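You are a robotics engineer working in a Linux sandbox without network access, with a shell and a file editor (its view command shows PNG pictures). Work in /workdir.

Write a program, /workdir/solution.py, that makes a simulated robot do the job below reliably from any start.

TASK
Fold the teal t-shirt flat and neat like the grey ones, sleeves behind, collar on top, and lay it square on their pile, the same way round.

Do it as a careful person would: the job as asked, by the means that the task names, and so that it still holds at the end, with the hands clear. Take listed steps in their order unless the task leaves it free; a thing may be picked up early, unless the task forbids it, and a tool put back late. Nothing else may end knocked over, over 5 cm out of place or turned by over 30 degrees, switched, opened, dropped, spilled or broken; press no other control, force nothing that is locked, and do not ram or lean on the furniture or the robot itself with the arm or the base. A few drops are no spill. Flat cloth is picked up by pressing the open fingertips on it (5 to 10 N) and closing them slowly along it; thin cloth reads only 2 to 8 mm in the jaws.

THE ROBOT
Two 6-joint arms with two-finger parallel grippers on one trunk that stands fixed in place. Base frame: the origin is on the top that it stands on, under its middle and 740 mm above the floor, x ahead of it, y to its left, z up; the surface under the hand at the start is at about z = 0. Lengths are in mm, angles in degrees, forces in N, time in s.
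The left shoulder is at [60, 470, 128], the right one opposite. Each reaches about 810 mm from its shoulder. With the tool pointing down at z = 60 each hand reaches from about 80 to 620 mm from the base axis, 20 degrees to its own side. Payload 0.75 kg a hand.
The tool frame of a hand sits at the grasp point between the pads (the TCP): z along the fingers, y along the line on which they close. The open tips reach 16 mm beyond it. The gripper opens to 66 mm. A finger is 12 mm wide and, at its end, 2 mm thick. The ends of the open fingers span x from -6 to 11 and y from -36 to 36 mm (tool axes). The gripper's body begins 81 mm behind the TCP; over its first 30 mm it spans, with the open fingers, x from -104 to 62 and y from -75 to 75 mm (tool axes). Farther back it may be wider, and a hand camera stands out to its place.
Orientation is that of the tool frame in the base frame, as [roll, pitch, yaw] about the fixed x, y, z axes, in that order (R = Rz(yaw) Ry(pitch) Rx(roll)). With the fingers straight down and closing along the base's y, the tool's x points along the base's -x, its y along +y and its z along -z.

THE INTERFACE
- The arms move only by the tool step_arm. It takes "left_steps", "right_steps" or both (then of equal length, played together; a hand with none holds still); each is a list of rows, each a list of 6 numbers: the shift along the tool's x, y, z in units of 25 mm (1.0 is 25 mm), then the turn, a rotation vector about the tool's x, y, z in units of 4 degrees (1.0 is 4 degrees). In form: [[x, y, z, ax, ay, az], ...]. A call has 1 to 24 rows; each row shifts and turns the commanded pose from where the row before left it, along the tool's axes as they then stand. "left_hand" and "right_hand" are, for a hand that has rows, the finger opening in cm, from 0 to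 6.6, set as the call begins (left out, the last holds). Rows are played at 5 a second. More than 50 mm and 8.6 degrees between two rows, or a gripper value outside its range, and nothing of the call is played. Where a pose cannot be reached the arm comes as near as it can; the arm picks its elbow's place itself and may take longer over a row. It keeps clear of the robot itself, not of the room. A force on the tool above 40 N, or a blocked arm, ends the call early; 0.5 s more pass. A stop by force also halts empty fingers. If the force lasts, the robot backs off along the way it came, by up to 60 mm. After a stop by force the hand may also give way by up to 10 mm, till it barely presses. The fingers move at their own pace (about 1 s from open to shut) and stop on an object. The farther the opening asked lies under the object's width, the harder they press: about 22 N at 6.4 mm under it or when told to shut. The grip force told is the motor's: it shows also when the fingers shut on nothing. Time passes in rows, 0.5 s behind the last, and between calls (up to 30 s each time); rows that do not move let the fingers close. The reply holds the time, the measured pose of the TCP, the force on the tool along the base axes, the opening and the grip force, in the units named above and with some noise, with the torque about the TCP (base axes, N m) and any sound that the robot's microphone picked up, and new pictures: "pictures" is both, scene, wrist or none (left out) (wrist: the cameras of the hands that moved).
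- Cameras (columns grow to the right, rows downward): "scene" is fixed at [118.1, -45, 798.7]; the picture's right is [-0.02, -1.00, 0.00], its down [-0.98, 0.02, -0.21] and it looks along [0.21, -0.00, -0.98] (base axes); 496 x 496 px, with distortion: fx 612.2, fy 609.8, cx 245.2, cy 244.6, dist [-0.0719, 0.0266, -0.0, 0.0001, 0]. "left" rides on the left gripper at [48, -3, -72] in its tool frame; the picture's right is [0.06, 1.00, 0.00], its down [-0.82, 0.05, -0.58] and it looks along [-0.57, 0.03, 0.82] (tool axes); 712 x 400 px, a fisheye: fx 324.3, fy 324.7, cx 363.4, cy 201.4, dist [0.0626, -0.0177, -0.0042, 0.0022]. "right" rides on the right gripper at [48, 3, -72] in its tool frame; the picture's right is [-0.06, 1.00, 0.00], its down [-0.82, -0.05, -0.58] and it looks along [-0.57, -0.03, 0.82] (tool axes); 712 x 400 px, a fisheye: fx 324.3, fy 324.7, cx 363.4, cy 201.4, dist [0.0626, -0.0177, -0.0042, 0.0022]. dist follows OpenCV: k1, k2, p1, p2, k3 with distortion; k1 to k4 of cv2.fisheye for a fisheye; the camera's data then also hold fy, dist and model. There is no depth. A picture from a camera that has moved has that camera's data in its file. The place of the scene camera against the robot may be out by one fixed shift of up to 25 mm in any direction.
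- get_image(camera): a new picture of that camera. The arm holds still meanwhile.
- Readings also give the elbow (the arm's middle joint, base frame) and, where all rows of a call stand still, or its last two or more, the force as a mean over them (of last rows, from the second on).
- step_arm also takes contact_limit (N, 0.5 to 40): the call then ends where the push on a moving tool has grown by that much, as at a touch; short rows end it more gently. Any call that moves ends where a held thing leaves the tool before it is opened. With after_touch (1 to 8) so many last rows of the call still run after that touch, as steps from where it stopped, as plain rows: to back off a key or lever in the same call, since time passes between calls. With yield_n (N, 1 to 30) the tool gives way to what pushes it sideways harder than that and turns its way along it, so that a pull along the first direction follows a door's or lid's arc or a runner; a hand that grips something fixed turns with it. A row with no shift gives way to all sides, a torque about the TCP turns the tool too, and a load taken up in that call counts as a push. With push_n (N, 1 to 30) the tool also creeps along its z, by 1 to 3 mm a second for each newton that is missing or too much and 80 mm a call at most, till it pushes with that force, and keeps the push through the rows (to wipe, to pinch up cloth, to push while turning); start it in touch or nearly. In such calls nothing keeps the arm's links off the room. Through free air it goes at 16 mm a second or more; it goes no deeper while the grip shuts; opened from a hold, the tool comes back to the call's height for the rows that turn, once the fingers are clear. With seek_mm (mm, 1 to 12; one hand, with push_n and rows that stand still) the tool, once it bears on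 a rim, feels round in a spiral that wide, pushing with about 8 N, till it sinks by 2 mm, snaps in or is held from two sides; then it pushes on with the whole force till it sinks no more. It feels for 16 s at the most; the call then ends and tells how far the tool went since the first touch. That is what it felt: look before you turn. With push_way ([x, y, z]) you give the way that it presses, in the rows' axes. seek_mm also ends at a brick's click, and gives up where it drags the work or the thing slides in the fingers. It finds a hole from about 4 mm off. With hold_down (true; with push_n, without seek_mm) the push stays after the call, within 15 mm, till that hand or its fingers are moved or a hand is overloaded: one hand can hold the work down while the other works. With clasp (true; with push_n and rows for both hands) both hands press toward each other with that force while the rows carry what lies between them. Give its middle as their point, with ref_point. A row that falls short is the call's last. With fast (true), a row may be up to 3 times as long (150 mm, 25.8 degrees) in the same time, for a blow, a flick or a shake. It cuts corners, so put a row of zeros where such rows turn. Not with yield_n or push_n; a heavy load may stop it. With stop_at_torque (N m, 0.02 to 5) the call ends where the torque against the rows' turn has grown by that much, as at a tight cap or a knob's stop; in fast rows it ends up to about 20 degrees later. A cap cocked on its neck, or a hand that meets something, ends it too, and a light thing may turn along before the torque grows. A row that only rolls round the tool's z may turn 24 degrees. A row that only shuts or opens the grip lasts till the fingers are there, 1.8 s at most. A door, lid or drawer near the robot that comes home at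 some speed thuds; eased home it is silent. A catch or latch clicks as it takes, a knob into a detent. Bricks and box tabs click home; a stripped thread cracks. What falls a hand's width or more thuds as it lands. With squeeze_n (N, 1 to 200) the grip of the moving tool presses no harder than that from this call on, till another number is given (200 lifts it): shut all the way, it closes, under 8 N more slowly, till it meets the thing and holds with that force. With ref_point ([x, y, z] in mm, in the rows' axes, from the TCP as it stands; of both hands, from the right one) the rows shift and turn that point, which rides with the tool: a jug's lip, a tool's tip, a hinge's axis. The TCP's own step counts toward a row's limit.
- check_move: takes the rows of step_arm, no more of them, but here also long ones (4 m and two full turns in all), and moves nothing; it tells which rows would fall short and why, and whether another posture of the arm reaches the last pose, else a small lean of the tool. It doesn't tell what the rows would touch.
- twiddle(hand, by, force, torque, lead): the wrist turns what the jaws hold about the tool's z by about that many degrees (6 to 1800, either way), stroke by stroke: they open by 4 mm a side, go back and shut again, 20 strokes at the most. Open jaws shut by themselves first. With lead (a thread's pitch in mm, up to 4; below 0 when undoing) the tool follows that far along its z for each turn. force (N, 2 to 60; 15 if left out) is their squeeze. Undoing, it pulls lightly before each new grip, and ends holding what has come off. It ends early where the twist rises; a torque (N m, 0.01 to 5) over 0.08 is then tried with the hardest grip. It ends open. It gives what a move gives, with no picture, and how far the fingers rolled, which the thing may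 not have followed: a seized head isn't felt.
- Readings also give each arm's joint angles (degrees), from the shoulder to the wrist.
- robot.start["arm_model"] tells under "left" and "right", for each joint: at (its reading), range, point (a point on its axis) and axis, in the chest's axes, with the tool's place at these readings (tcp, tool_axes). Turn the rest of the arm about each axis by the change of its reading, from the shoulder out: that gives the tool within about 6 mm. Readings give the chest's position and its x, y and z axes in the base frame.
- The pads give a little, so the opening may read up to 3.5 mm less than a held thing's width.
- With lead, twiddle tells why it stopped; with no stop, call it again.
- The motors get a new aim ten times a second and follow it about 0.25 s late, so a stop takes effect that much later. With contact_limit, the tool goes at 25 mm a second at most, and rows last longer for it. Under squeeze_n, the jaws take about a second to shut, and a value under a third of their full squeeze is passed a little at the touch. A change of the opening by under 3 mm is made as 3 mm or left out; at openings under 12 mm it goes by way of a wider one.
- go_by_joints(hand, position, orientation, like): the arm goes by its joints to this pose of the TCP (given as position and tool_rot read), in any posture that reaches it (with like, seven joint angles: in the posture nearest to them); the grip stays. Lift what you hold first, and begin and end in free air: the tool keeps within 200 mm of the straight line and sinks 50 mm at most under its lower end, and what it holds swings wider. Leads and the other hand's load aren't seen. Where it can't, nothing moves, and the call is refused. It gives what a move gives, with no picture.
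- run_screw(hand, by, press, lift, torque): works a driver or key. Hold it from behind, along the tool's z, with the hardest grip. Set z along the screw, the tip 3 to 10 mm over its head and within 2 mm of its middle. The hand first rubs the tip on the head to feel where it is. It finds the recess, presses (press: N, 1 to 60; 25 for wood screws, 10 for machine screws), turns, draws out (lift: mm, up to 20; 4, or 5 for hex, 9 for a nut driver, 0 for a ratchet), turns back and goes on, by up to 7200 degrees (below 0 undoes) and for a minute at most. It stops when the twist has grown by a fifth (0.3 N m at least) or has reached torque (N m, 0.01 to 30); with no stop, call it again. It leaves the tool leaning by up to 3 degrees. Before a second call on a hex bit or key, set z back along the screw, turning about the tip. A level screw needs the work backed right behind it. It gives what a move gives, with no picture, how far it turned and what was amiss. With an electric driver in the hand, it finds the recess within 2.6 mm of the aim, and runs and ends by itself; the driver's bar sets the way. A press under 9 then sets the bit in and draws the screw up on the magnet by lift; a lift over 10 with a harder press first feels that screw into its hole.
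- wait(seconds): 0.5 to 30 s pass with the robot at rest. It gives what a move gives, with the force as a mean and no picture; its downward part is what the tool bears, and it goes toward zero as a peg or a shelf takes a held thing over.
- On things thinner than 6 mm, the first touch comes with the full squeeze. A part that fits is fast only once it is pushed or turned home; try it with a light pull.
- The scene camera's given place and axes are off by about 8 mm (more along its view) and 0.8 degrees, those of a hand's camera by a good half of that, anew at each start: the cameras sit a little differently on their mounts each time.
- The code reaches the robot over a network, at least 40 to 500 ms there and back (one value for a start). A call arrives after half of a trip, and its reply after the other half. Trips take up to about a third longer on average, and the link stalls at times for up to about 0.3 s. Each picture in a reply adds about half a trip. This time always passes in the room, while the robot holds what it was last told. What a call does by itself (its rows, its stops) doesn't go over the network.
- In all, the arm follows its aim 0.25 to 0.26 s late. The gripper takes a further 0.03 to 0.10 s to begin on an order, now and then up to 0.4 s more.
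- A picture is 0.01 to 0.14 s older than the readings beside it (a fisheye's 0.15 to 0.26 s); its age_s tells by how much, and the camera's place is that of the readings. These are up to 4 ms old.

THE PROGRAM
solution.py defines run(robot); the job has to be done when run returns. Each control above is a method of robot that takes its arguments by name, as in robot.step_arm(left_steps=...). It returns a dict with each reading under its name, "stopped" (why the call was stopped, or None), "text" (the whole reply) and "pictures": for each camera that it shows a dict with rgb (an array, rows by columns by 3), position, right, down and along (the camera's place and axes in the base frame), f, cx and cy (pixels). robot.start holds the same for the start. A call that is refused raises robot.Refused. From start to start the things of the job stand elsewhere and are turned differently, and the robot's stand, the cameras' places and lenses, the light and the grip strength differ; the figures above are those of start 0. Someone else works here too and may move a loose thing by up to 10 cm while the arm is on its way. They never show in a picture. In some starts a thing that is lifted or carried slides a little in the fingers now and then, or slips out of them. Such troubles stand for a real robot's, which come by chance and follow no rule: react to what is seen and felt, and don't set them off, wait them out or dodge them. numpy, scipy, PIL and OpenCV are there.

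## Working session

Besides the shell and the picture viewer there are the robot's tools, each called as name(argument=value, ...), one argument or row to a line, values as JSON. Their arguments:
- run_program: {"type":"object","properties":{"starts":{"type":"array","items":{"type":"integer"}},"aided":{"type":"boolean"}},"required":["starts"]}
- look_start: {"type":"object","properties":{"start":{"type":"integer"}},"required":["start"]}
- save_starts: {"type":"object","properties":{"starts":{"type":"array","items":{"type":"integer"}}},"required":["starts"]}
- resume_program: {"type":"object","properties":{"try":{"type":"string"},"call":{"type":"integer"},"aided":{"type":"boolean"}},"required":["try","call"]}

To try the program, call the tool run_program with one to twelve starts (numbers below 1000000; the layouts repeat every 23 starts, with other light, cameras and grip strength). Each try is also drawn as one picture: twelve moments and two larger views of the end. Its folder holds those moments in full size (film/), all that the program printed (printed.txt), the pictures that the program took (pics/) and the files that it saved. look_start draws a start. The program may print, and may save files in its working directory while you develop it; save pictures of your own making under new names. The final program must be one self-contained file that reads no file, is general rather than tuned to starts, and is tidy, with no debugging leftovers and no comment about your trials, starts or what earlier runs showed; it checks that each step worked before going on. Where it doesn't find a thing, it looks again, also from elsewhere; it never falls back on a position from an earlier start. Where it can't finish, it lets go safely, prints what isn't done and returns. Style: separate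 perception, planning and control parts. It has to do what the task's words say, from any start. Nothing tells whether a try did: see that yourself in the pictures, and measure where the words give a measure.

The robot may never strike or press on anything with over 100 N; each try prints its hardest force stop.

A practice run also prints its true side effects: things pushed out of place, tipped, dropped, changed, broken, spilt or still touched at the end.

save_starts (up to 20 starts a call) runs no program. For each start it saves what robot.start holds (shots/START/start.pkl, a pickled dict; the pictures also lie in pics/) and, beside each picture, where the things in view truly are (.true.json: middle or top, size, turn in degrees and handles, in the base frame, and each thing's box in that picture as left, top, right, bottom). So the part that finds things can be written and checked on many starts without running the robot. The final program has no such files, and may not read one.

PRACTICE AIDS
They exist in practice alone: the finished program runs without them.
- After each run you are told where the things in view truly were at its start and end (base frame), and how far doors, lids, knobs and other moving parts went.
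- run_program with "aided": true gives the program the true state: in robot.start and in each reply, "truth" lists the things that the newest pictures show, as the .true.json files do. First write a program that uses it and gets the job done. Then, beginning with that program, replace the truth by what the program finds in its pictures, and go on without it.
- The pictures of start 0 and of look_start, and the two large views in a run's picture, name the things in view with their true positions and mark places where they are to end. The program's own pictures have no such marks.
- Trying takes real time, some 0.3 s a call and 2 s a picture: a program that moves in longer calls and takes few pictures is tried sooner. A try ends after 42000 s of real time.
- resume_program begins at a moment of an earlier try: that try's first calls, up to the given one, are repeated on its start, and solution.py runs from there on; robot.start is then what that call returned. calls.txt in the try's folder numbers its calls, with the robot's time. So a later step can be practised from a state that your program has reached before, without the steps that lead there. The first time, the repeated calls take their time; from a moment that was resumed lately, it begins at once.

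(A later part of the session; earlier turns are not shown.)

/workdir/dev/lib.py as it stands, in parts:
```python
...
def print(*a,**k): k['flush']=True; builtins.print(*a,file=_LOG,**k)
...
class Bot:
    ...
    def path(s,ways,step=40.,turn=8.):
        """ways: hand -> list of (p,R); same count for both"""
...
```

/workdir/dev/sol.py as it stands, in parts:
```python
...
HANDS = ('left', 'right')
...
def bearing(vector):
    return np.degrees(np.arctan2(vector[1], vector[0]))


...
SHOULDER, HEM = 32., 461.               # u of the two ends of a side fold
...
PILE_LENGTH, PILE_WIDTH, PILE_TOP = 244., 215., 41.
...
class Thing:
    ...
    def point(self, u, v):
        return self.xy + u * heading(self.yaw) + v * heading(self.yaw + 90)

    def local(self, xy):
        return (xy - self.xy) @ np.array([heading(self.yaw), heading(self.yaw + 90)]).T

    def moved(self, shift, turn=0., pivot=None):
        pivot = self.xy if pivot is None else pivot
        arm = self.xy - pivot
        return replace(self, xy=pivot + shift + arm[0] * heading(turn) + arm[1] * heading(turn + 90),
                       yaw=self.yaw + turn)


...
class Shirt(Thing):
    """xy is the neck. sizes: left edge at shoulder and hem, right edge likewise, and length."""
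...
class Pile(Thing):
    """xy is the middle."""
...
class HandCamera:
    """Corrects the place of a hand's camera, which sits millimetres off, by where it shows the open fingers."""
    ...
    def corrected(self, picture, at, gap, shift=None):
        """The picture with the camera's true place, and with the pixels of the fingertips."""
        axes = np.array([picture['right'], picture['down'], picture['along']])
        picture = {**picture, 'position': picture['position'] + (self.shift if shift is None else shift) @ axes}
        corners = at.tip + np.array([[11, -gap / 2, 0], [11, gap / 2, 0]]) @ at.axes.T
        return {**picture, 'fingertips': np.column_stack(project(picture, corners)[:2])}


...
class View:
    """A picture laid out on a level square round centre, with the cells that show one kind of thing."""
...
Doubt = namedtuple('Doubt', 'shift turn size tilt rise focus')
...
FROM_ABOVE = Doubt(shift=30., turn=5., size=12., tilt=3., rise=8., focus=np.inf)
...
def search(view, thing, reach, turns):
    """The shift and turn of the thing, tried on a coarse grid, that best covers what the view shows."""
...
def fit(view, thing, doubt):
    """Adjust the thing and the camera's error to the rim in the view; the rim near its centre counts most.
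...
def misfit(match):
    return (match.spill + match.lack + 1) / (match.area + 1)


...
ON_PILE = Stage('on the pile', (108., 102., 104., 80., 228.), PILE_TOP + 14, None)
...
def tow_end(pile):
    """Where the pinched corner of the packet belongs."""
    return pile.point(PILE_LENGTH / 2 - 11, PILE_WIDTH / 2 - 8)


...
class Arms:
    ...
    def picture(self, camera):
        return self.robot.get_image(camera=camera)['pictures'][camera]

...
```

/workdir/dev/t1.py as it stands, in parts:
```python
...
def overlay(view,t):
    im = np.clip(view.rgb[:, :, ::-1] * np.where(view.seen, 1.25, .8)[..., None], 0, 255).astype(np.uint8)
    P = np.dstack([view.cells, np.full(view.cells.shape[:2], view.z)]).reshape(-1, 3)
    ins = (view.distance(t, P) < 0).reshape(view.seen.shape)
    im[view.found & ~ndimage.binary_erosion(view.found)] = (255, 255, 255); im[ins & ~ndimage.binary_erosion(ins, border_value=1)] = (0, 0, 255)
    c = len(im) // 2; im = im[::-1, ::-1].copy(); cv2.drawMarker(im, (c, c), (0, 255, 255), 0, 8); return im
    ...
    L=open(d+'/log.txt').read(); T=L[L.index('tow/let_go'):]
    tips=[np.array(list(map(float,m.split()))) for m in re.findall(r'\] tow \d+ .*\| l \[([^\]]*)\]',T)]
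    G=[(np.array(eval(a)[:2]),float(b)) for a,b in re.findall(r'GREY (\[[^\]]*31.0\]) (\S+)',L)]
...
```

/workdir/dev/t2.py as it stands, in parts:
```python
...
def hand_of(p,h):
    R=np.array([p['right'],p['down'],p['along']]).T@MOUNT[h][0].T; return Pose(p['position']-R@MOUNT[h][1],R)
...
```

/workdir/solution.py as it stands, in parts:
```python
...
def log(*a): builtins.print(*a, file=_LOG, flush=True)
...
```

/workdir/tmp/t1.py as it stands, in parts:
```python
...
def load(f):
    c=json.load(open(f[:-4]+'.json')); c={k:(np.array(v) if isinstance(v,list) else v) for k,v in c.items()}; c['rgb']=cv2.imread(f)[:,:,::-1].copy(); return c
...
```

```bash
cd /workdir && cp dev/sol.py solution.py; mkdir -p keep; for d in runs/057_*; do k=keep/$(basename $d); mkdir -p $k; python3 - $d $k <<'E'
import sys,glob,pickle,json,cv2,re
d,k=sys.argv[1:]; L=open(d+'/log.txt').read(); out={}
F=sorted(glob.glob(d+'/pics/*.png'))
ref=[int(x) for x in re.findall(r'\[(\d+)\] [^\n]*\n(?:    [^\n]*\n)*REFERENCE',L)]
for f in F:
    n=int(f.split('/')[-1][:3])
    if n<4 or (ref and n>=ref[0]-3): out[f.split('/')[-1][:-4]]=(json.load(open(f[:-4]+'.json')),cv2.imread(f))
pickle.dump(out,open(k+'/p.pkl','wb')); open(k+'/log.txt','w').write(L)
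E
done; du -sh keep; python3 dev/ev2.py 057
```

```text
250M	keep
057    161 near  14 far  -5 left   0 right   6 253x222 turn  0 | near  107 -112 far  107 -113 | drag 10 ok
057    169 near  13 far   5 left  20 right  10 259x231 turn -4 | near  128  -97 far  115 -111 | drag  1 ok
057    170 near   7 far  10 left   3 right   8 258x226 turn  2 | near  111 -115 far  108 -104 | drag  0 ok
057    171 near   9 far   1 left  -2 right  17 254x228 turn  0 | near  102 -125 far  104 -119 | drag 17 ok
057    173 near  17 far  -5 left  16 right -17 249x208 turn -4 | near  124  -85 far  110  -90 | drag  1 ok
057    174 near  24 far  -5 left   9 right   4 251x220 turn -5 | near  117 -104 far  102 -112 | drag  5 ok
057    175 near  12 far   2 left  11 right  16 257x243 turn  0 | near  119 -123 far  114 -116 | drag  1 BAD
057    178 near  16 far   2 left   0 right   5 253x211 turn -3 | near  105 -104 far   90 -112 | drag  1 ok
057    179 near  15 far   1 left   6 right  10 256x233 turn  1 | near  113 -118 far  111 -114 | drag 10 ok
057    181 near  17 far   4 left   7 right   8 256x221 turn -4 | near  115 -106 far  103 -116 | drag  1 ok
057    183 near   8 far   1 left  14 right -17 252x211 turn  0 | near  122  -90 far  107  -89 | drag  1 ok
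057    184 near  17 far  -6 left  10 right   1 255x225 turn  0 | near  117 -107 far  112 -106 | drag  7 ok
mean [  14.    0.    8.    5.  255.  224.   -2.  115. -107.  107. -108.] 
sd   [ 5.  5.  7. 11.  3. 10.  3.  8. 12.  6.  9.]
```

View /workdir/tmp/o.png

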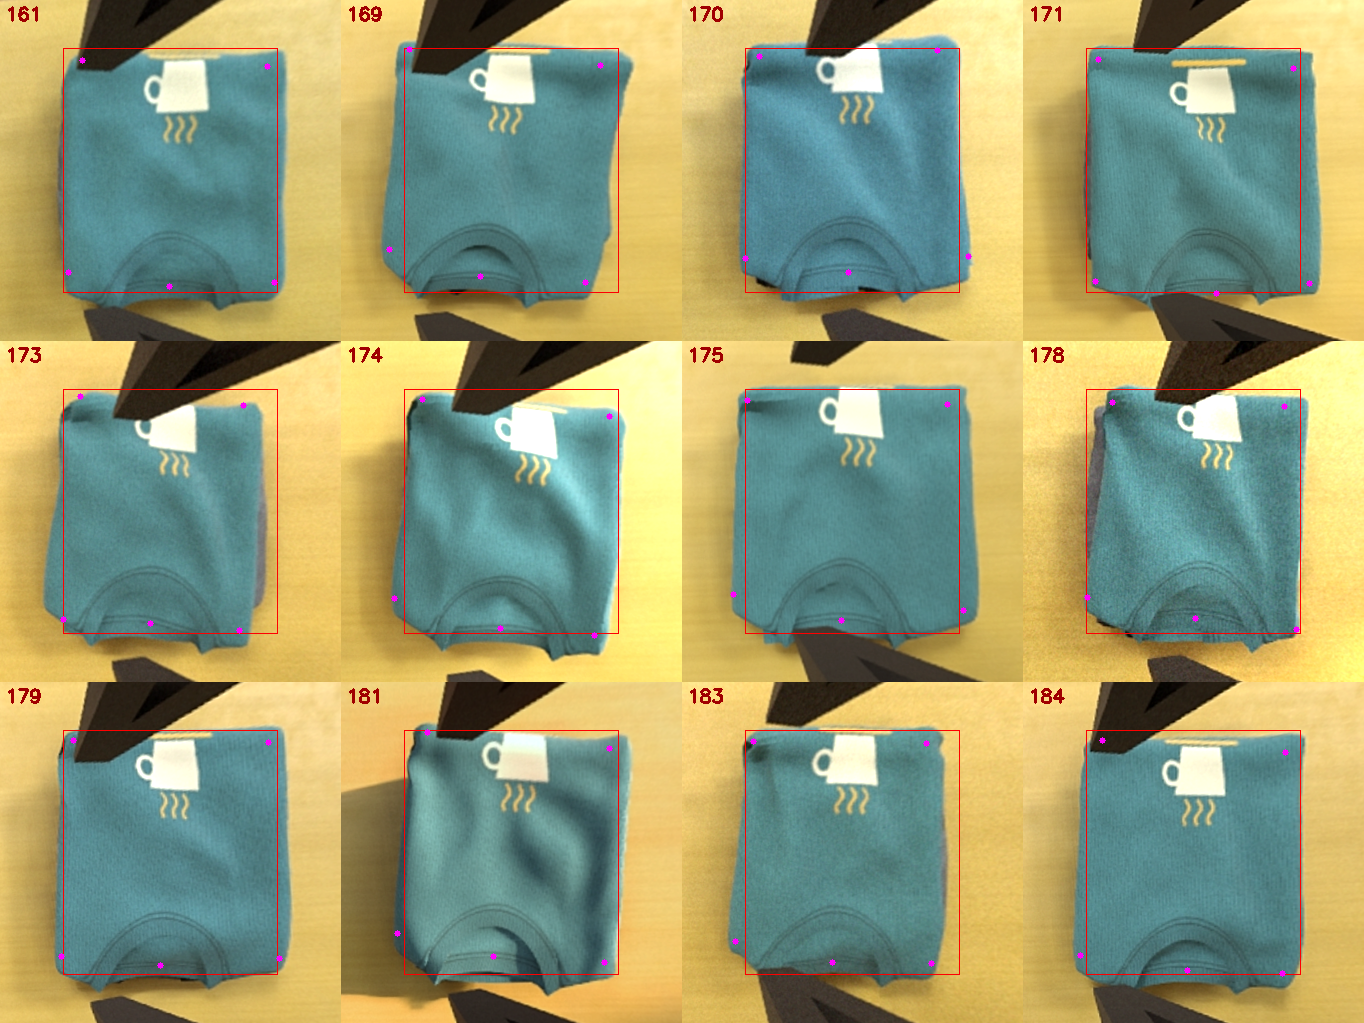

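```bash
cd /workdir; ls keep runs/057_start161 | head -30; sed -n '/^WAY/,$p' keep/057_start169/log.txt | cut -c1-330; cat > dev/k.py <<'E'
import sys,glob,re,pickle,numpy as np,cv2
sys.path.insert(0,'/workdir/dev'); import sol; from sol import *; from t2 import hand_of
def kept(d):
    P={}
    for k,(j,im) in pickle.load(open(d+'/p.pkl','rb')).items():
        P[k]={**j,'rgb':im[:,:,::-1],'position':np.array(j['position'])}
    out={'scene':[P[k] for k in sorted(P) if k.endswith('scene')]}
    for h in HANDS:
        L=[P[k] for k in sorted(P) if k.endswith(h)]; cam=HandCamera(L[1],hand_of(L[1],h),66)
        out[h]=[{**cam.corrected(p,hand_of(p,h),66),'at':hand_of(p,h)} for p in L]
    out['log']=open(d+'/log.txt').read(); return out
def watch(K): return [p for p in K['right'] if p['at'].tip[2]>200 and p['at'].tip[1]>60]
if __name__=='__main__':
    I=[]
    for s in (169,173,183,171):
        W=watch(kept(f'/workdir/keep/057_start{s}'))[-7:]
        I.append(np.vstack([cv2.resize(p['rgb'][:340,130:600,::-1],None,fx=.8,fy=.8,interpolation=cv2.INTER_AREA) for p in [W[i] for i in (0,1,2,3,6)]]))
    cv2.imwrite('/workdir/tmp/a.png',np.hstack(I))
E
python3 dev/k.py
```

```text
keep:
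057_start161
057_start169
057_start170
057_start171
057_start173
057_start174
057_start175
057_start178
057_start179
057_start181
057_start183
057_start184

runs/057_start161:
calls.txt
film
film.png
fit001_005_survey.jpg
fit005_007_close_look.jpg
fit006_009_close_look.jpg
fit007_014_close_look.jpg
fit008_014_close_look.jpg
fit010_025_survey.jpg
fit013_027_close_look.jpg
fit014_029_close_look.jpg
fit015_034_close_look.jpg
fit016_034_close_look.jpg
fit019_044_survey.jpg
fit020_044_survey.jpg
WAY [[213.0, 237.0, 35.0, 82.6], [226.0, 251.0, 47.0, 75.4], [239.0, 265.0, 60.0, 68.5], [252.0, 279.0, 72.0, 62.0], [265.0, 293.0, 85.0, 56.0], [278.0, 307.0, 97.0, 50.4], [291.0, 321.0, 97.0, 45.4], [304.0, 335.0, 97.0, 40.9], [317.0, 349.0, 97.0, 36.8], [330.0, 363.0, 97.0, 33.2], [343.0, 377.0, 97.0, 29.9], [358.0, 389.0, 97
[86] picture get_image t=None rt=2137
STATION 99
[87] carry 16 t=163.6 rt=2222 | l [390 409  98] F=[-5  0 -1] gap=5.7 gf=19.3 sl=-20.6 M=-0.10
    TRUTH {'centre': [332, 319, 42], 'corners': [[438, 248, 41], [393, 425, 113], [222, 414, 6], [239, 200, 11]], 'top_z': 122, 'own_corners': [[286, 295, 24], [270, 363, 19], [304, 271, 19], [283, 360, 41]], 'lies_open': 0.24, 'neck': [219, 301, 2]}
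[88] look 13 t=166.9 rt=2308 | r [286 167 260] F=[-3 -5 -2] gap=66.0 gf=0.0 sl=0.6 M=0.01
    TRUTH {'centre': [333, 320, 43], 'corners': [[438, 248, 41], [394, 426, 113], [224, 416, 6], [239, 202, 11]], 'top_z': 122, 'own_corners': [[287, 296, 23], [272, 365, 19], [305, 273, 20], [284, 361, 41]], 'lies_open': 0.24, 'neck': [219, 303, 2]}
[89] hand_picture/picture get_image t=None rt=2314
[90] picture get_image t=None rt=2321
    TRUTH {'centre': [333, 320, 43], 'corners': [[438, 248, 41], [394, 426, 113], [224, 416, 6], [239, 202, 11]], 'top_z': 122, 'own_corners': [[287, 296, 23], [272, 365, 19], [305, 273, 20], [284, 362, 41]], 'lies_open': 0.24, 'neck': [219, 303, 2]}
STATION 9
[91] carry 3 t=168.7 rt=2353 | l [440 438  98] F=[-4  0 -1] gap=5.7 gf=19.3 sl=-20.3 M=-0.03
    GREY [431.0, 408.0, 31.0] 91.0
    TRUTH {'centre': [363, 353, 55], 'corners': [[454, 262, 63], [446, 454, 112], [268, 455, 13], [252, 259, 17]], 'top_z': 121, 'own_corners': [[314, 329, 51], [299, 400, 35], [325, 305, 51], [321, 401, 57]], 'lies_open': 0.24, 'neck': [263, 357, 2]}
[92] hand_picture/picture get_image t=None rt=2358
    TRUTH {'centre': [363, 353, 55], 'corners': [[454, 262, 63], [446, 454, 112], [268, 455, 14], [253, 259, 17]], 'top_z': 121, 'own_corners': [[315, 329, 51], [299, 401, 35], [325, 305, 52], [321, 402, 57]], 'lies_open': 0.24, 'neck': [264, 357, 2]}
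[93] picture get_image t=None rt=2364
    TRUTH {'centre': [363, 353, 55], 'corners': [[471, 279, 44], [446, 454, 111], [268, 455, 13], [252, 259, 17]], 'top_z': 120, 'own_corners': [[315, 329, 51], [299, 401, 35], [325, 305, 52], [321, 402, 57]], 'lies_open': 0.24, 'neck': [264, 357, 2]}
STATION 6
[94] carry 2 t=170.3 rt=2390 | l [472 459  97] F=[-5 -1 -1] gap=5.7 gf=19.7 sl=-20.5 M=-0.11
    TRUTH {'centre': [390, 376, 60], 'corners': [[492, 291, 61], [479, 475, 110], [292, 484, 29], [279, 285, 28]], 'top_z': 120, 'own_corners': [[343, 356, 54], [322, 425, 51], [353, 334, 57], [351, 428, 58]], 'lies_open': 0.25, 'neck': [286, 388, 19]}
[95] hand_picture/picture get_image t=None rt=2394
    TRUTH {'centre': [390, 377, 60], 'corners': [[493, 291, 61], [479, 475, 111], [292, 484, 29], [279, 284, 29]], 'top_z': 120, 'own_corners': [[343, 356, 54], [322, 425, 51], [353, 334, 57], [351, 428, 57]], 'lies_open': 0.25, 'neck': [285, 388, 19]}
STATION 4
[96] carry 2 t=171.6 rt=2419 | l [504 480  78] F=[-6  0 -1] gap=5.7 gf=19.6 sl=-20.4 M=-0.06
    TRUTH {'centre': [416, 397, 59], 'corners': [[512, 495, 91], [314, 509, 42], [298, 305, 53], [516, 307, 53]], 'top_z': 101, 'own_corners': [[368, 378, 53], [348, 447, 52], [378, 356, 55], [380, 450, 56]], 'lies_open': 0.27, 'neck': [298, 409, 42]}
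[97] hand_picture/picture get_image t=None rt=2424
    TRUTH {'centre': [417, 397, 59], 'corners': [[513, 495, 91], [315, 509, 42], [299, 305, 54], [516, 307, 54]], 'top_z': 101, 'own_corners': [[368, 379, 53], [349, 448, 52], [378, 357, 55], [380, 450, 56]], 'lies_open': 0.27, 'neck': [298, 410, 43]}
STATION 2
[98] hand_picture/picture get_image t=None rt=2430
    TRUTH {'centre': [417, 397, 59], 'corners': [[513, 495, 91], [315, 509, 42], [299, 305, 54], [516, 307, 54]], 'top_z': 101, 'own_corners': [[368, 379, 53], [349, 448, 52], [378, 357, 55], [380, 450, 56]], 'lies_open': 0.26, 'neck': [299, 410, 43]}
    FIT 32 Pile xy=[419. 407.] yaw=-3.8 sizes=[] spill=0 lack=0 area=3874 mis=0.000
    NEAR left tip at uv=[80. 79.] expected [80. 75.]
[99]  3 t=173.4 rt=2457 | l [538 496  60] F=[-6  0  0] gap=5.7 gf=19.2 sl=-20.7 M=-0.05
    TRUTH {'centre': [443, 417, 56], 'corners': [[547, 511, 73], [349, 529, 29], [320, 332, 58], [536, 320, 54]], 'top_z': 91, 'own_corners': [[393, 401, 53], [377, 471, 52], [402, 378, 55], [411, 473, 57]], 'lies_open': 0.27, 'neck': [324, 436, 47]}
[100] hand_picture/picture get_image t=None rt=2461
    TRUTH {'centre': [444, 418, 56], 'corners': [[547, 511, 73], [350, 529, 29], [320, 332, 58], [536, 320, 54]], 'top_z': 91, 'own_corners': [[393, 402, 53], [378, 471, 52], [403, 379, 55], [411, 473, 57]], 'lies_open': 0.26, 'neck': [324, 437, 47]}
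STATION 0
[101] let_go 1 t=174.8 rt=2479 | l [538 497  60] F=[-5  0  1] gap=25.5 gf=0.1 sl=-20.7 M=-0.03
    TRUTH {'centre': [443, 417, 56], 'corners': [[546, 512, 69], [349, 528, 28], [320, 332, 58], [537, 320, 53]], 'top_z': 91, 'own_corners': [[393, 402, 53], [378, 471, 52], [403, 379, 55], [411, 473, 57]], 'lies_open': 0.27, 'neck': [324, 437, 47]}
[102]  3 t=176.1 rt=2499 | l [551 497 120] F=[8 1 2] gap=25.5 gf=0.0 sl=-11.7 M=0.06
    TRUTH {'centre': [444, 417, 55], 'corners': [[550, 512, 67], [349, 528, 28], [320, 332, 58], [537, 320, 53]], 'top_z': 91, 'own_corners': [[393, 402, 53], [378, 471, 52], [403, 379, 55], [411, 473, 57]], 'lies_open': 0.27, 'neck': [324, 437, 47]}
[103] inspect/look 7 t=178.1 rt=2503 | l [420 524 296] F=[4 1 2] gap=65.7 gf=0.1 sl=-1.2 M=-0.10
[104] hand_picture/picture get_image t=None rt=2504
    FIT 33 Shirt xy=[337. 447.] yaw=-6.7 sizes=[103, 104, 106, 90, 228] spill=0 lack=0 area=41206 mis=0.000
    OFFSET 25 neck [-115.   33.] yaw -5.3
[105] hand_picture/picture get_image t=None rt=2505
STATION -1
```

View /workdir/tmp/a.png

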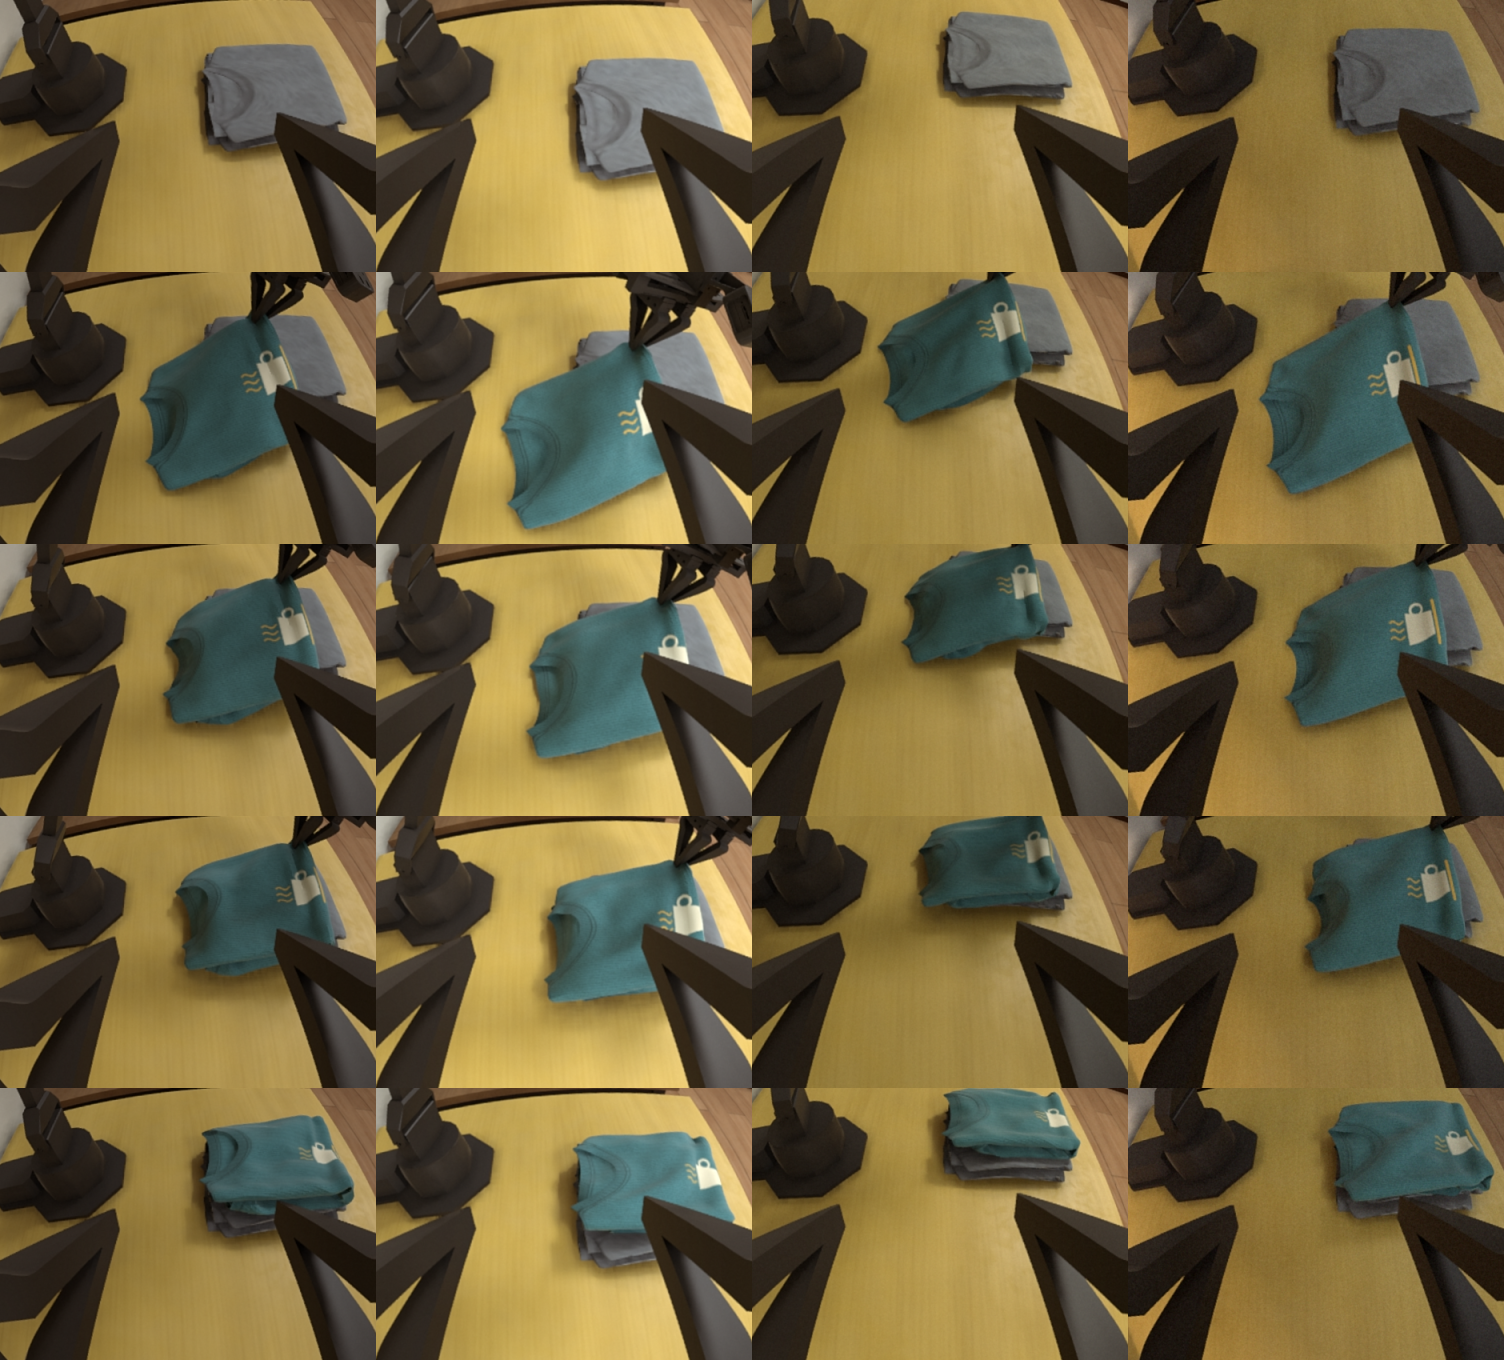

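```bash
cd /workdir && cat > dev/tw.py <<'E'
import sys,glob,re,numpy as np
sys.path.insert(0,'/workdir/dev'); from sol import *
def stations(d):
    L=open(d+'/log.txt').read(); m=re.search(r'^WAY (\[.*\]\]) START (\[.*?\]) (\S+) PILE (\[.*?\]) (\S+)',L,re.M); way=np.array(eval(m[1])); S={}; T=tip=G=G0=None
    for l in L.split('\n'):
        if 'TRUTH' in l: T=eval(l[l.index('{'):])
        if (q:=re.search(r'GREY (\[.*31.0\]) (\S+)',l)): G=Pile(np.array(eval(q[1])[:2]),float(q[2])-90); G0=G0 or G
        if (q:=re.search(r'\| l \[([^\]]*)\]',l)): tip=np.array(q[1].split(),float)
        if l.startswith('STATION'): S[int(l.split()[1])]=dict(T=T,tip=tip,G=G)
    return dict(way=way,start=eval(m[2]),yaw=float(m[3]),pile=Pile(np.array(eval(m[4])),float(m[5])),S=S,G0=G0)
if __name__=='__main__':
  R=[]
  for d in sorted(glob.glob('/workdir/keep/057_*')):
    D=stations(d); S=D['S']; off=tow_end(D['G0'])-tow_end(D['pile']); r=[]; o=''
    for key in ('neck','centre'):
        for k in (9,6,4,2,0):
            a=S[k]['tip'][:2]+off-S[k]['T'][key][:2]; r.append(bearing(a)-D['way'][-k-1][3]); o+=f" {r[-1]:5.1f}/{np.linalg.norm(a):3.0f}"
        o+=' |'
    G=S[-1]['G']; n=G.local(np.array(S[-1]['T']['neck'][:2])); c=G.local(np.array(S[-1]['T']['centre'][:2])); t=G.local(S[0]['tip'][:2]+off)
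    print(d[-3:],D['G0'].xy,'off',off.round(),'pyaw %.1f'%D['pile'].yaw,o,'neck',n.round(),'c',c.round(),'tip',t.round()); R.append(r+[n[1],c[1],t[1]])
  R=np.array(R); np.set_printoptions(linewidth=200,suppress=True); print(R.mean(0).round(1),R.std(0).round(1),sep='\n'); print(np.corrcoef(R.T).round(2)[[4,9,10,11]])
E
python3 dev/tw.py
```

```text
161 [430. 408.] off [11.  8.] pyaw -1.2   22.9/225  22.4/225  23.0/221  23.1/233  21.9/241 |  41.5/126  40.7/136  41.2/137  41.9/142  41.3/144 | neck [-116.    1.] c [-1. -2.] tip [106.  94.]
169 [430. 408.] off [4. 6.] pyaw -1.4   14.1/208  16.0/200  16.4/206  17.5/223  16.7/227 |  38.9/113  38.6/122  40.2/123  42.1/128  40.8/129 | neck [-106.   31.] c [13.  9.] tip [112.  93.]
170 [430. 458.] off [ 5. 10.] pyaw 0.3   22.0/212  22.2/215  24.2/210  22.8/227  23.6/230 |  44.1/121  44.0/129  44.9/131  44.9/136  45.5/138 | neck [-103.    4.] c [11. -1.] tip [106.  98.]
171 [430. 408.] off [-1.  9.] pyaw 0.6   22.2/230  22.7/229  25.3/219  25.9/233  25.2/252 |  40.9/118  40.6/127  41.9/130  43.3/136  43.5/139 | neck [-124.  -23.] c [ 3. -7.] tip [100.  94.]
173 [430. 358.] off [ 8. 10.] pyaw 0.6   14.5/211  15.6/210  17.4/211  17.4/227  17.5/233 |  33.2/113  33.6/123  34.7/124  35.7/127  35.8/131 | neck [-113.   20.] c [ 3. 15.] tip [109.  93.]
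174 [430. 408.] off [ 9. 10.] pyaw 0.3   20.1/220  19.2/215  19.4/211  20.2/234  19.3/240 |  40.6/121  38.4/129  38.8/131  40.9/136  39.8/139 | neck [-118.   10.] c [1. 1.] tip [108.  91.]
175 [430. 358.] off [4. 4.] pyaw -2.1   21.0/213  21.3/214  22.6/214  22.8/229  22.4/233 |  44.0/122  42.9/129  44.1/132  44.8/136  44.6/138 | neck [-110.   11.] c [ 7. -1.] tip [109.  92.]
178 [430. 458.] off [ 9. 14.] pyaw -0.2   24.0/222  23.5/224  25.7/212  25.2/228  24.0/234 |  42.7/125  42.6/134  43.7/137  44.1/141  43.3/144 | neck [-107.   -2.] c [ 2. -6.] tip [107.  92.]
179 [430. 408.] off [8. 8.] pyaw 0.1   21.1/220  20.0/218  20.7/212  21.2/226  20.6/235 |  43.7/123  42.3/131  41.5/135  43.4/138  42.8/140 | neck [-113.   10.] c [ 4. -1.] tip [106.  96.]
181 [380. 408.] off [ 7. 20.] pyaw -1.1   17.5/218  18.5/213  19.9/213  20.7/227  20.5/229 |  39.0/128  39.6/133  41.1/136  43.0/141  43.1/143 | neck [-105.   18.] c [ 5. -2.] tip [112.  93.]
183 [430. 508.] off [8. 8.] pyaw -0.7   17.1/210  17.7/205  19.0/209  19.4/224  19.3/230 |  39.5/113  38.8/121  39.3/121  40.0/126  40.0/129 | neck [-111.   20.] c [ 7. 12.] tip [107.  94.]
184 [430. 408.] off [10.  9.] pyaw -1.0   22.5/225  21.6/225  23.9/213  23.0/228  21.8/240 |  41.1/124  39.8/133  39.6/135  41.0/138  40.4/140 | neck [-118.    6.] c [-2.  3.] tip [105.  95.]
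[19.9 20.1 21.5 21.6 21.1 40.7 40.2 40.9 42.1 41.7  8.8  1.6 93.8]
[ 3.2  2.5  3.   2.6  2.5  2.9  2.7  2.6  2.4  2.5 13.1  6.6  1.8]
[[ 0.87  0.94  0.97  0.97  1.    0.67  0.73  0.73  0.67  0.73 -0.89 -0.83  0.36]
 [ 0.59  0.68  0.64  0.67  0.73  0.85  0.94  0.97  0.98  1.   -0.44 -0.79  0.38]
 [-0.8  -0.83 -0.86 -0.9  -0.89 -0.43 -0.44 -0.43 -0.39 -0.44  1.    0.75 -0.24]
 [-0.81 -0.85 -0.79 -0.87 -0.83 -0.72 -0.76 -0.76 -0.8  -0.79  0.75  1.   -0.15]]
```

```bash
cd /workdir && python3 - <<'E'
import glob,re,numpy as np
W={161:222,169:231,170:226,171:228,173:208,174:220,175:243,178:211,179:233,181:221,183:211,184:225}
R=[]
for d in sorted(glob.glob('keep/057_*')):
    L=open(d+'/log.txt').read(); o=[]
    for blk in re.findall(r'table_pictures/picture[^\n]*\n((?:    [^\n]*\n)*)',L):
        F=[(float(m),eval(s)) for s,m in re.findall(r'sizes=(\[.*?\]).*mis=(\S+)',blk)]
        st=[(600,)*5,(104,96,600,600,600),(104,98,95,80,600),(105,102,98,80,385)]
        if F:
            k=np.argmin([m+.002*np.maximum(np.abs(np.subtract(s,t))-15,0).sum() for (m,s),t in zip(F,st)]); 
            if k: o.append([v for v in F[k][1] if v<500])
    fin=re.findall(r'Shirt xy.*sizes=(\[.*?\])',L)[-1]
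    print(d[-3:],o,'final',fin,W[int(d[-3:])],re.findall('OFFSET.*',L)[0]); t=o[-1]; R.append([t[0],t[1],t[2],t[3],t[0]+t[2],t[1]+t[3],W[int(d[-3:])]])
R=np.array(R); print(R.mean(0),R.std(0),np.corrcoef(R.T).round(2),sep='\n')
E
```

```text
161 [[100, 101], [105, 104, 101, 77], [106, 106, 100, 78, 380]] final [107, 102, 104, 74, 224] 222 OFFSET 30 neck [-131.    5.] yaw 0.0
169 [[98, 95], [105, 98, 97, 87], [106, 99, 101, 82, 383]] final [103, 104, 106, 90, 228] 231 OFFSET 25 neck [-115.   33.] yaw -5.3
170 [[100, 95], [102, 95, 93, 76], [97, 104, 97, 76, 383]] final [108, 92, 110, 69, 229] 226 OFFSET 5 neck [-111.    3.] yaw 0.7
171 [[108, 109], [112, 103, 97, 87], [110, 108, 100, 80, 392]] final [109, 115, 111, 87, 243] 228 OFFSET 18 neck [-128.    3.] yaw -2.4
173 [[100, 88], [103, 97, 89, 77], [100, 105, 91, 77, 382]] final [107, 96, 97, 68, 217] 208 OFFSET 29 neck [-118.   26.] yaw -5.3
174 [[103, 92], [108, 102, 94, 70], [104, 106, 96, 66, 380]] final [115, 108, 99, 69, 225] 220 OFFSET 15 neck [-124.   12.] yaw -7.1
175 [[103, 100], [107, 105, 94, 90], [109, 107, 100, 85, 389]] final [113, 96, 118, 78, 227] 243 OFFSET 16 neck [-112.   11.] yaw -0.4
178 [[97, 82], [101, 88, 92, 73], [102, 91, 96, 76, 378]] final [108, 94, 99, 72, 227] 211 OFFSET 8 neck [-118.    2.] yaw -4.4
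179 [[101, 98], [102, 103, 105, 84], [102, 105, 109, 78, 386]] final [105, 99, 117, 68, 226] 233 OFFSET 12 neck [-119.   12.] yaw -1.4
181 [[100, 97], [97, 98, 101, 83], [102, 100, 104, 90, 392]] final [109, 93, 111, 83, 226] 221 OFFSET 17 neck [-126.   13.] yaw -3.2
183 [[90, 89], [94, 99, 85, 74], [91, 106, 93, 64, 379]] final [105, 87, 96, 63, 234] 211 OFFSET 31 neck [-115.   21.] yaw -3.4
184 [[100, 99], [105, 96, 97, 80], [107, 102, 99, 76, 394]] final [112, 98, 107, 74, 233] 225 OFFSET 23 neck [-133.   12.] yaw -1.5
[103.         103.25        98.83333333  77.33333333 201.83333333
 180.58333333 223.25      ]
[5.09901951 4.52999264 4.59770474 6.83536555 8.14282233 7.4772804
 9.69643405]
[[ 1.    0.07  0.41  0.53  0.86  0.53  0.6 ]
 [ 0.07  1.    0.   -0.18  0.05  0.44  0.31]
 [ 0.41  0.    1.    0.57  0.82  0.52  0.68]
 [ 0.53 -0.18  0.57  1.    0.65  0.8   0.49]
 [ 0.86  0.05  0.82  0.65  1.    0.62  0.76]
 [ 0.53  0.44  0.52  0.8   0.62  1.    0.64]
 [ 0.6   0.31  0.68  0.49  0.76  0.64  1.  ]]
```

```bash
cd /workdir && cat > dev/w1.py <<'E'
from k import *; from tw import stations; from t1 import overlay
MID={161:-2.5,169:15.5,170:-2,171:-11.5,173:19.5,174:6.5,175:-2,178:.5,179:-2.5,181:4.5,183:16,184:5}
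def turned(picture, turn): return {**picture, **{axis: turn.apply(picture[axis]) for axis in ('right','down','along')}}
def camera_turn(picture, pile):
    turn = Rotation.identity()
    for reach in (120, 24):
        view = View(turned(picture, turn), pile, pile.xy, 160 + reach)
        match = fit(view, search(view, pile, reach, range(-12, 13, 6)), FROM_ABOVE)
        rays = [[np.append(thing.point(u*PILE_LENGTH/2, v*PILE_WIDTH/2), view.z) - view.eye for u in (-1,1) for v in (-1,1)] for thing in (pile, match.thing)]
        turn = Rotation.align_vectors(*rays)[0] * turn
    return turn, view, match
IN_TOW=Doubt(shift=20., turn=6., size=8., tilt=.5, rise=4., focus=90.)
def one(d):
    K=kept(d); D=stations(d); W=watch(K)[-7:]; pile=D['pile']; turn,v,m=camera_turn(W[0],pile); ims=[cv2.resize(overlay(v,m.thing),(240,240))]
    o=f"{d[-3:]} turn {turn.as_rotvec(degrees=True).round(1)} mis {misfit(m):.3f} res {(m.thing.xy-pile.xy).round()} {m.thing.yaw-pile.yaw:.1f}"; r=[]; off=D['G0'].xy-pile.xy
    for k,p,z in ((9,W[1],10.),(6,W[2],16.)):
        tip=D['S'][k]['tip'][:2]; yaw=D['way'][-k-1][3]; pk=Shirt(np.zeros(2),yaw,ON_PILE.sizes,(z,)); pk=pk.moved(tip-pk.point(205,75))
        view=View(turned(p,turn),pk,pk.xy,150); m=fit(view,search(view,pk,48,range(-12,13,6)),IN_TOW); t=m.thing; ims.append(cv2.resize(overlay(view,t),(240,240)))
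        M=t.point(SHOULDER,(t.sizes[0]-t.sizes[2])/2); e=t.xy+off-D['S'][k]['T']['neck'][:2]
        r+=[bearing(tip-t.xy)-yaw,bearing(tip-M)-yaw,np.linalg.norm(tip-M),t.yaw-yaw,*e]; o+=f" | mis {misfit(m):.2f} sz {t.sizes[0]:.0f} {t.sizes[2]:.0f} {np.round(r[-6:],1)}"
    G=D['S'][-1]['G']; mid=MID[int(d[-3:])]; m0=D['G0'].local(G.point(-65,mid))[1]; r+=[mid,mid+(m0-mid)/2]
    return o+f' mid {r[-2]:.0f} {r[-1]:.0f}',r,np.vstack(ims[:2])
if __name__=='__main__':
    from multiprocessing import Pool
    np.set_printoptions(linewidth=200,suppress=True)
    O=Pool(4).map(one,sorted(glob.glob('/workdir/keep/057_*'))); print('\n'.join(o[0] for o in O)); R=np.array([o[1] for o in O]); print(R.mean(0).round(1),R.std(0).round(1),np.corrcoef(R.T)[-2:].round(2),sep='\n')
    for j in (0,1,6,7): c=np.polyfit(R[:,j],R[:,-1],1); print(j,c.round(2),'zero at',(-c[1]/c[0]).round(1),(np.polyval(c,R[:,j])-R[:,-1]).std().round(1))
    I=[o[2] for o in O]; cv2.imwrite('/workdir/tmp/a.png',np.vstack([np.hstack(I[:6]),np.hstack(I[6:])]))
E
cd dev && python3 w1.py
```

```text
161 turn [-1.8  1.8  1.6] mis 0.009 res [5. 9.] 0.1 | mis 0.02 sz 117 100 [ 20.1  21.4 192.6  -2.1  -3.6   4.1] | mis 0.04 sz 116 102 [ 20.2  22.2 192.4  -4.1   0.    3.6] mid -2 2
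169 turn [ 1.   4.9 -3.9] mis 0.006 res [5. 3.] 1.8 | mis 0.02 sz 109 101 [ 12.6  15.8 183.1 -13.5  -3.5  -2.6] | mis 0.07 sz 111 98 [ 15.5  19.  182.9 -15.4  -8.5  -8.7] mid 16 15
170 turn [-2.3  2.8 -0.6] mis 0.007 res [ 7. 13.] 0.8 | mis 0.03 sz 110 102 [ 22.8  25.7 187.5  -2.2  -1.8  -7.8] | mis 0.07 sz 112 103 [ 24.8  27.3 195.3   1.8  -3.  -16.3] mid -2 -2
171 turn [-3.6  1.1  0.3] mis 0.006 res [ 6. 14.] -0.3 | mis 0.04 sz 115 100 [ 22.8  24.6 196.4  -0.8   3.4  -1.6] | mis 0.06 sz 111 101 [ 22.6  25.  197.1  -0.3   1.2  -0.2] mid -12 -5
173 turn [-0.7  2.6 -1.8] mis 0.009 res [3. 5.] 0.0 | mis 0.01 sz 110 93 [ 14.6  16.1 179.   -8.5   0.3  -1.5] | mis 0.03 sz 112 90 [ 16.1  17.4 178.4  -9.2   0.3  -3.3] mid 20 19
174 turn [-2.5  2.2 -0.3] mis 0.007 res [ 5. 11.] -0.2 | mis 0.02 sz 111 97 [ 20.5  22.9 185.7  -5.6   4.4  -0.5] | mis 0.06 sz 111 99 [ 18.4  21.3 179.6  -7.4   3.5   3.2] mid 6 8
175 turn [ 2.5  6.2 -4.1] mis 0.011 res [5. 1.] 2.3 | mis 0.01 sz 113 114 [ 16.3  20.2 184.7  -6.4  -5.8   7.5] | mis 0.05 sz 116 107 [ 18.7  21.9 188.2  -8.5  -3.4   0.3] mid -2 -2
178 turn [-1.4  1.3 -0. ] mis 0.007 res [4. 8.] -0.1 | mis 0.01 sz 109 97 [ 22.1  24.5 189.1  -2.9  -1.8   4.1] | mis 0.03 sz 112 102 [ 22.4  25.3 191.8  -3.7   0.8   1.9] mid 0 0
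179 turn [-2.4  2.4  0.5] mis 0.008 res [ 6. 11.] 0.4 | mis 0.02 sz 112 106 [ 21.5  24.7 191.8  -2.7   1.2  -4.2] | mis 0.04 sz 113 103 [ 21.8  24.6 192.3  -3.9   1.1  -9.9] mid -2 1
181 turn [-3.8  4.  -1.2] mis 0.006 res [ 8. 17.] 0.7 | mis 0.02 sz 108 102 [ 15.9  18.8 187.9  -7.   -1.    0.1] | mis 0.06 sz 106 97 [ 18.4  22.  182.2 -10.5   3.8  -3.5] mid 4 4
183 turn [-1.5  0.2  0.4] mis 0.008 res [4. 8.] -0.4 | mis 0.02 sz 111 94 [ 17.9  19.8 184.6  -7.3  -1.3 -10.1] | mis 0.08 sz 112 95 [ 20.4  23.2 180.2 -10.    2.  -15.1] mid 16 16
184 turn [-1.8  2.2  1.1] mis 0.009 res [5. 8.] 0.8 | mis 0.02 sz 118 98 [ 18.9  19.8 192.5  -3.3  -6.2   6.6] | mis 0.07 sz 114 97 [ 19.5  21.3 194.7  -6.   -2.7   2.4] mid 5 8
[ 18.8  21.2 187.9  -5.2  -1.3  -0.5  19.9  22.5 187.9  -6.4  -0.4  -3.8   3.9   5.5]
[3.2 3.2 4.6 3.4 3.1 5.2 2.6 2.7 6.6 4.5 3.3 6.8 8.8 7.7]
[[-0.74 -0.78 -0.82 -0.81 -0.1  -0.29 -0.7  -0.72 -0.83 -0.76 -0.14 -0.27  1.    0.98]
 [-0.7  -0.79 -0.71 -0.76 -0.04 -0.29 -0.72 -0.76 -0.79 -0.74 -0.11 -0.21  0.98  1.  ]]
0 [-1.66 36.62] zero at 22.1 5.4
1 [-1.88 45.28] zero at 24.1 4.7
6 [-2.12 47.57] zero at 22.5 5.3
7 [-2.18 54.68] zero at 25.0 5.0
```

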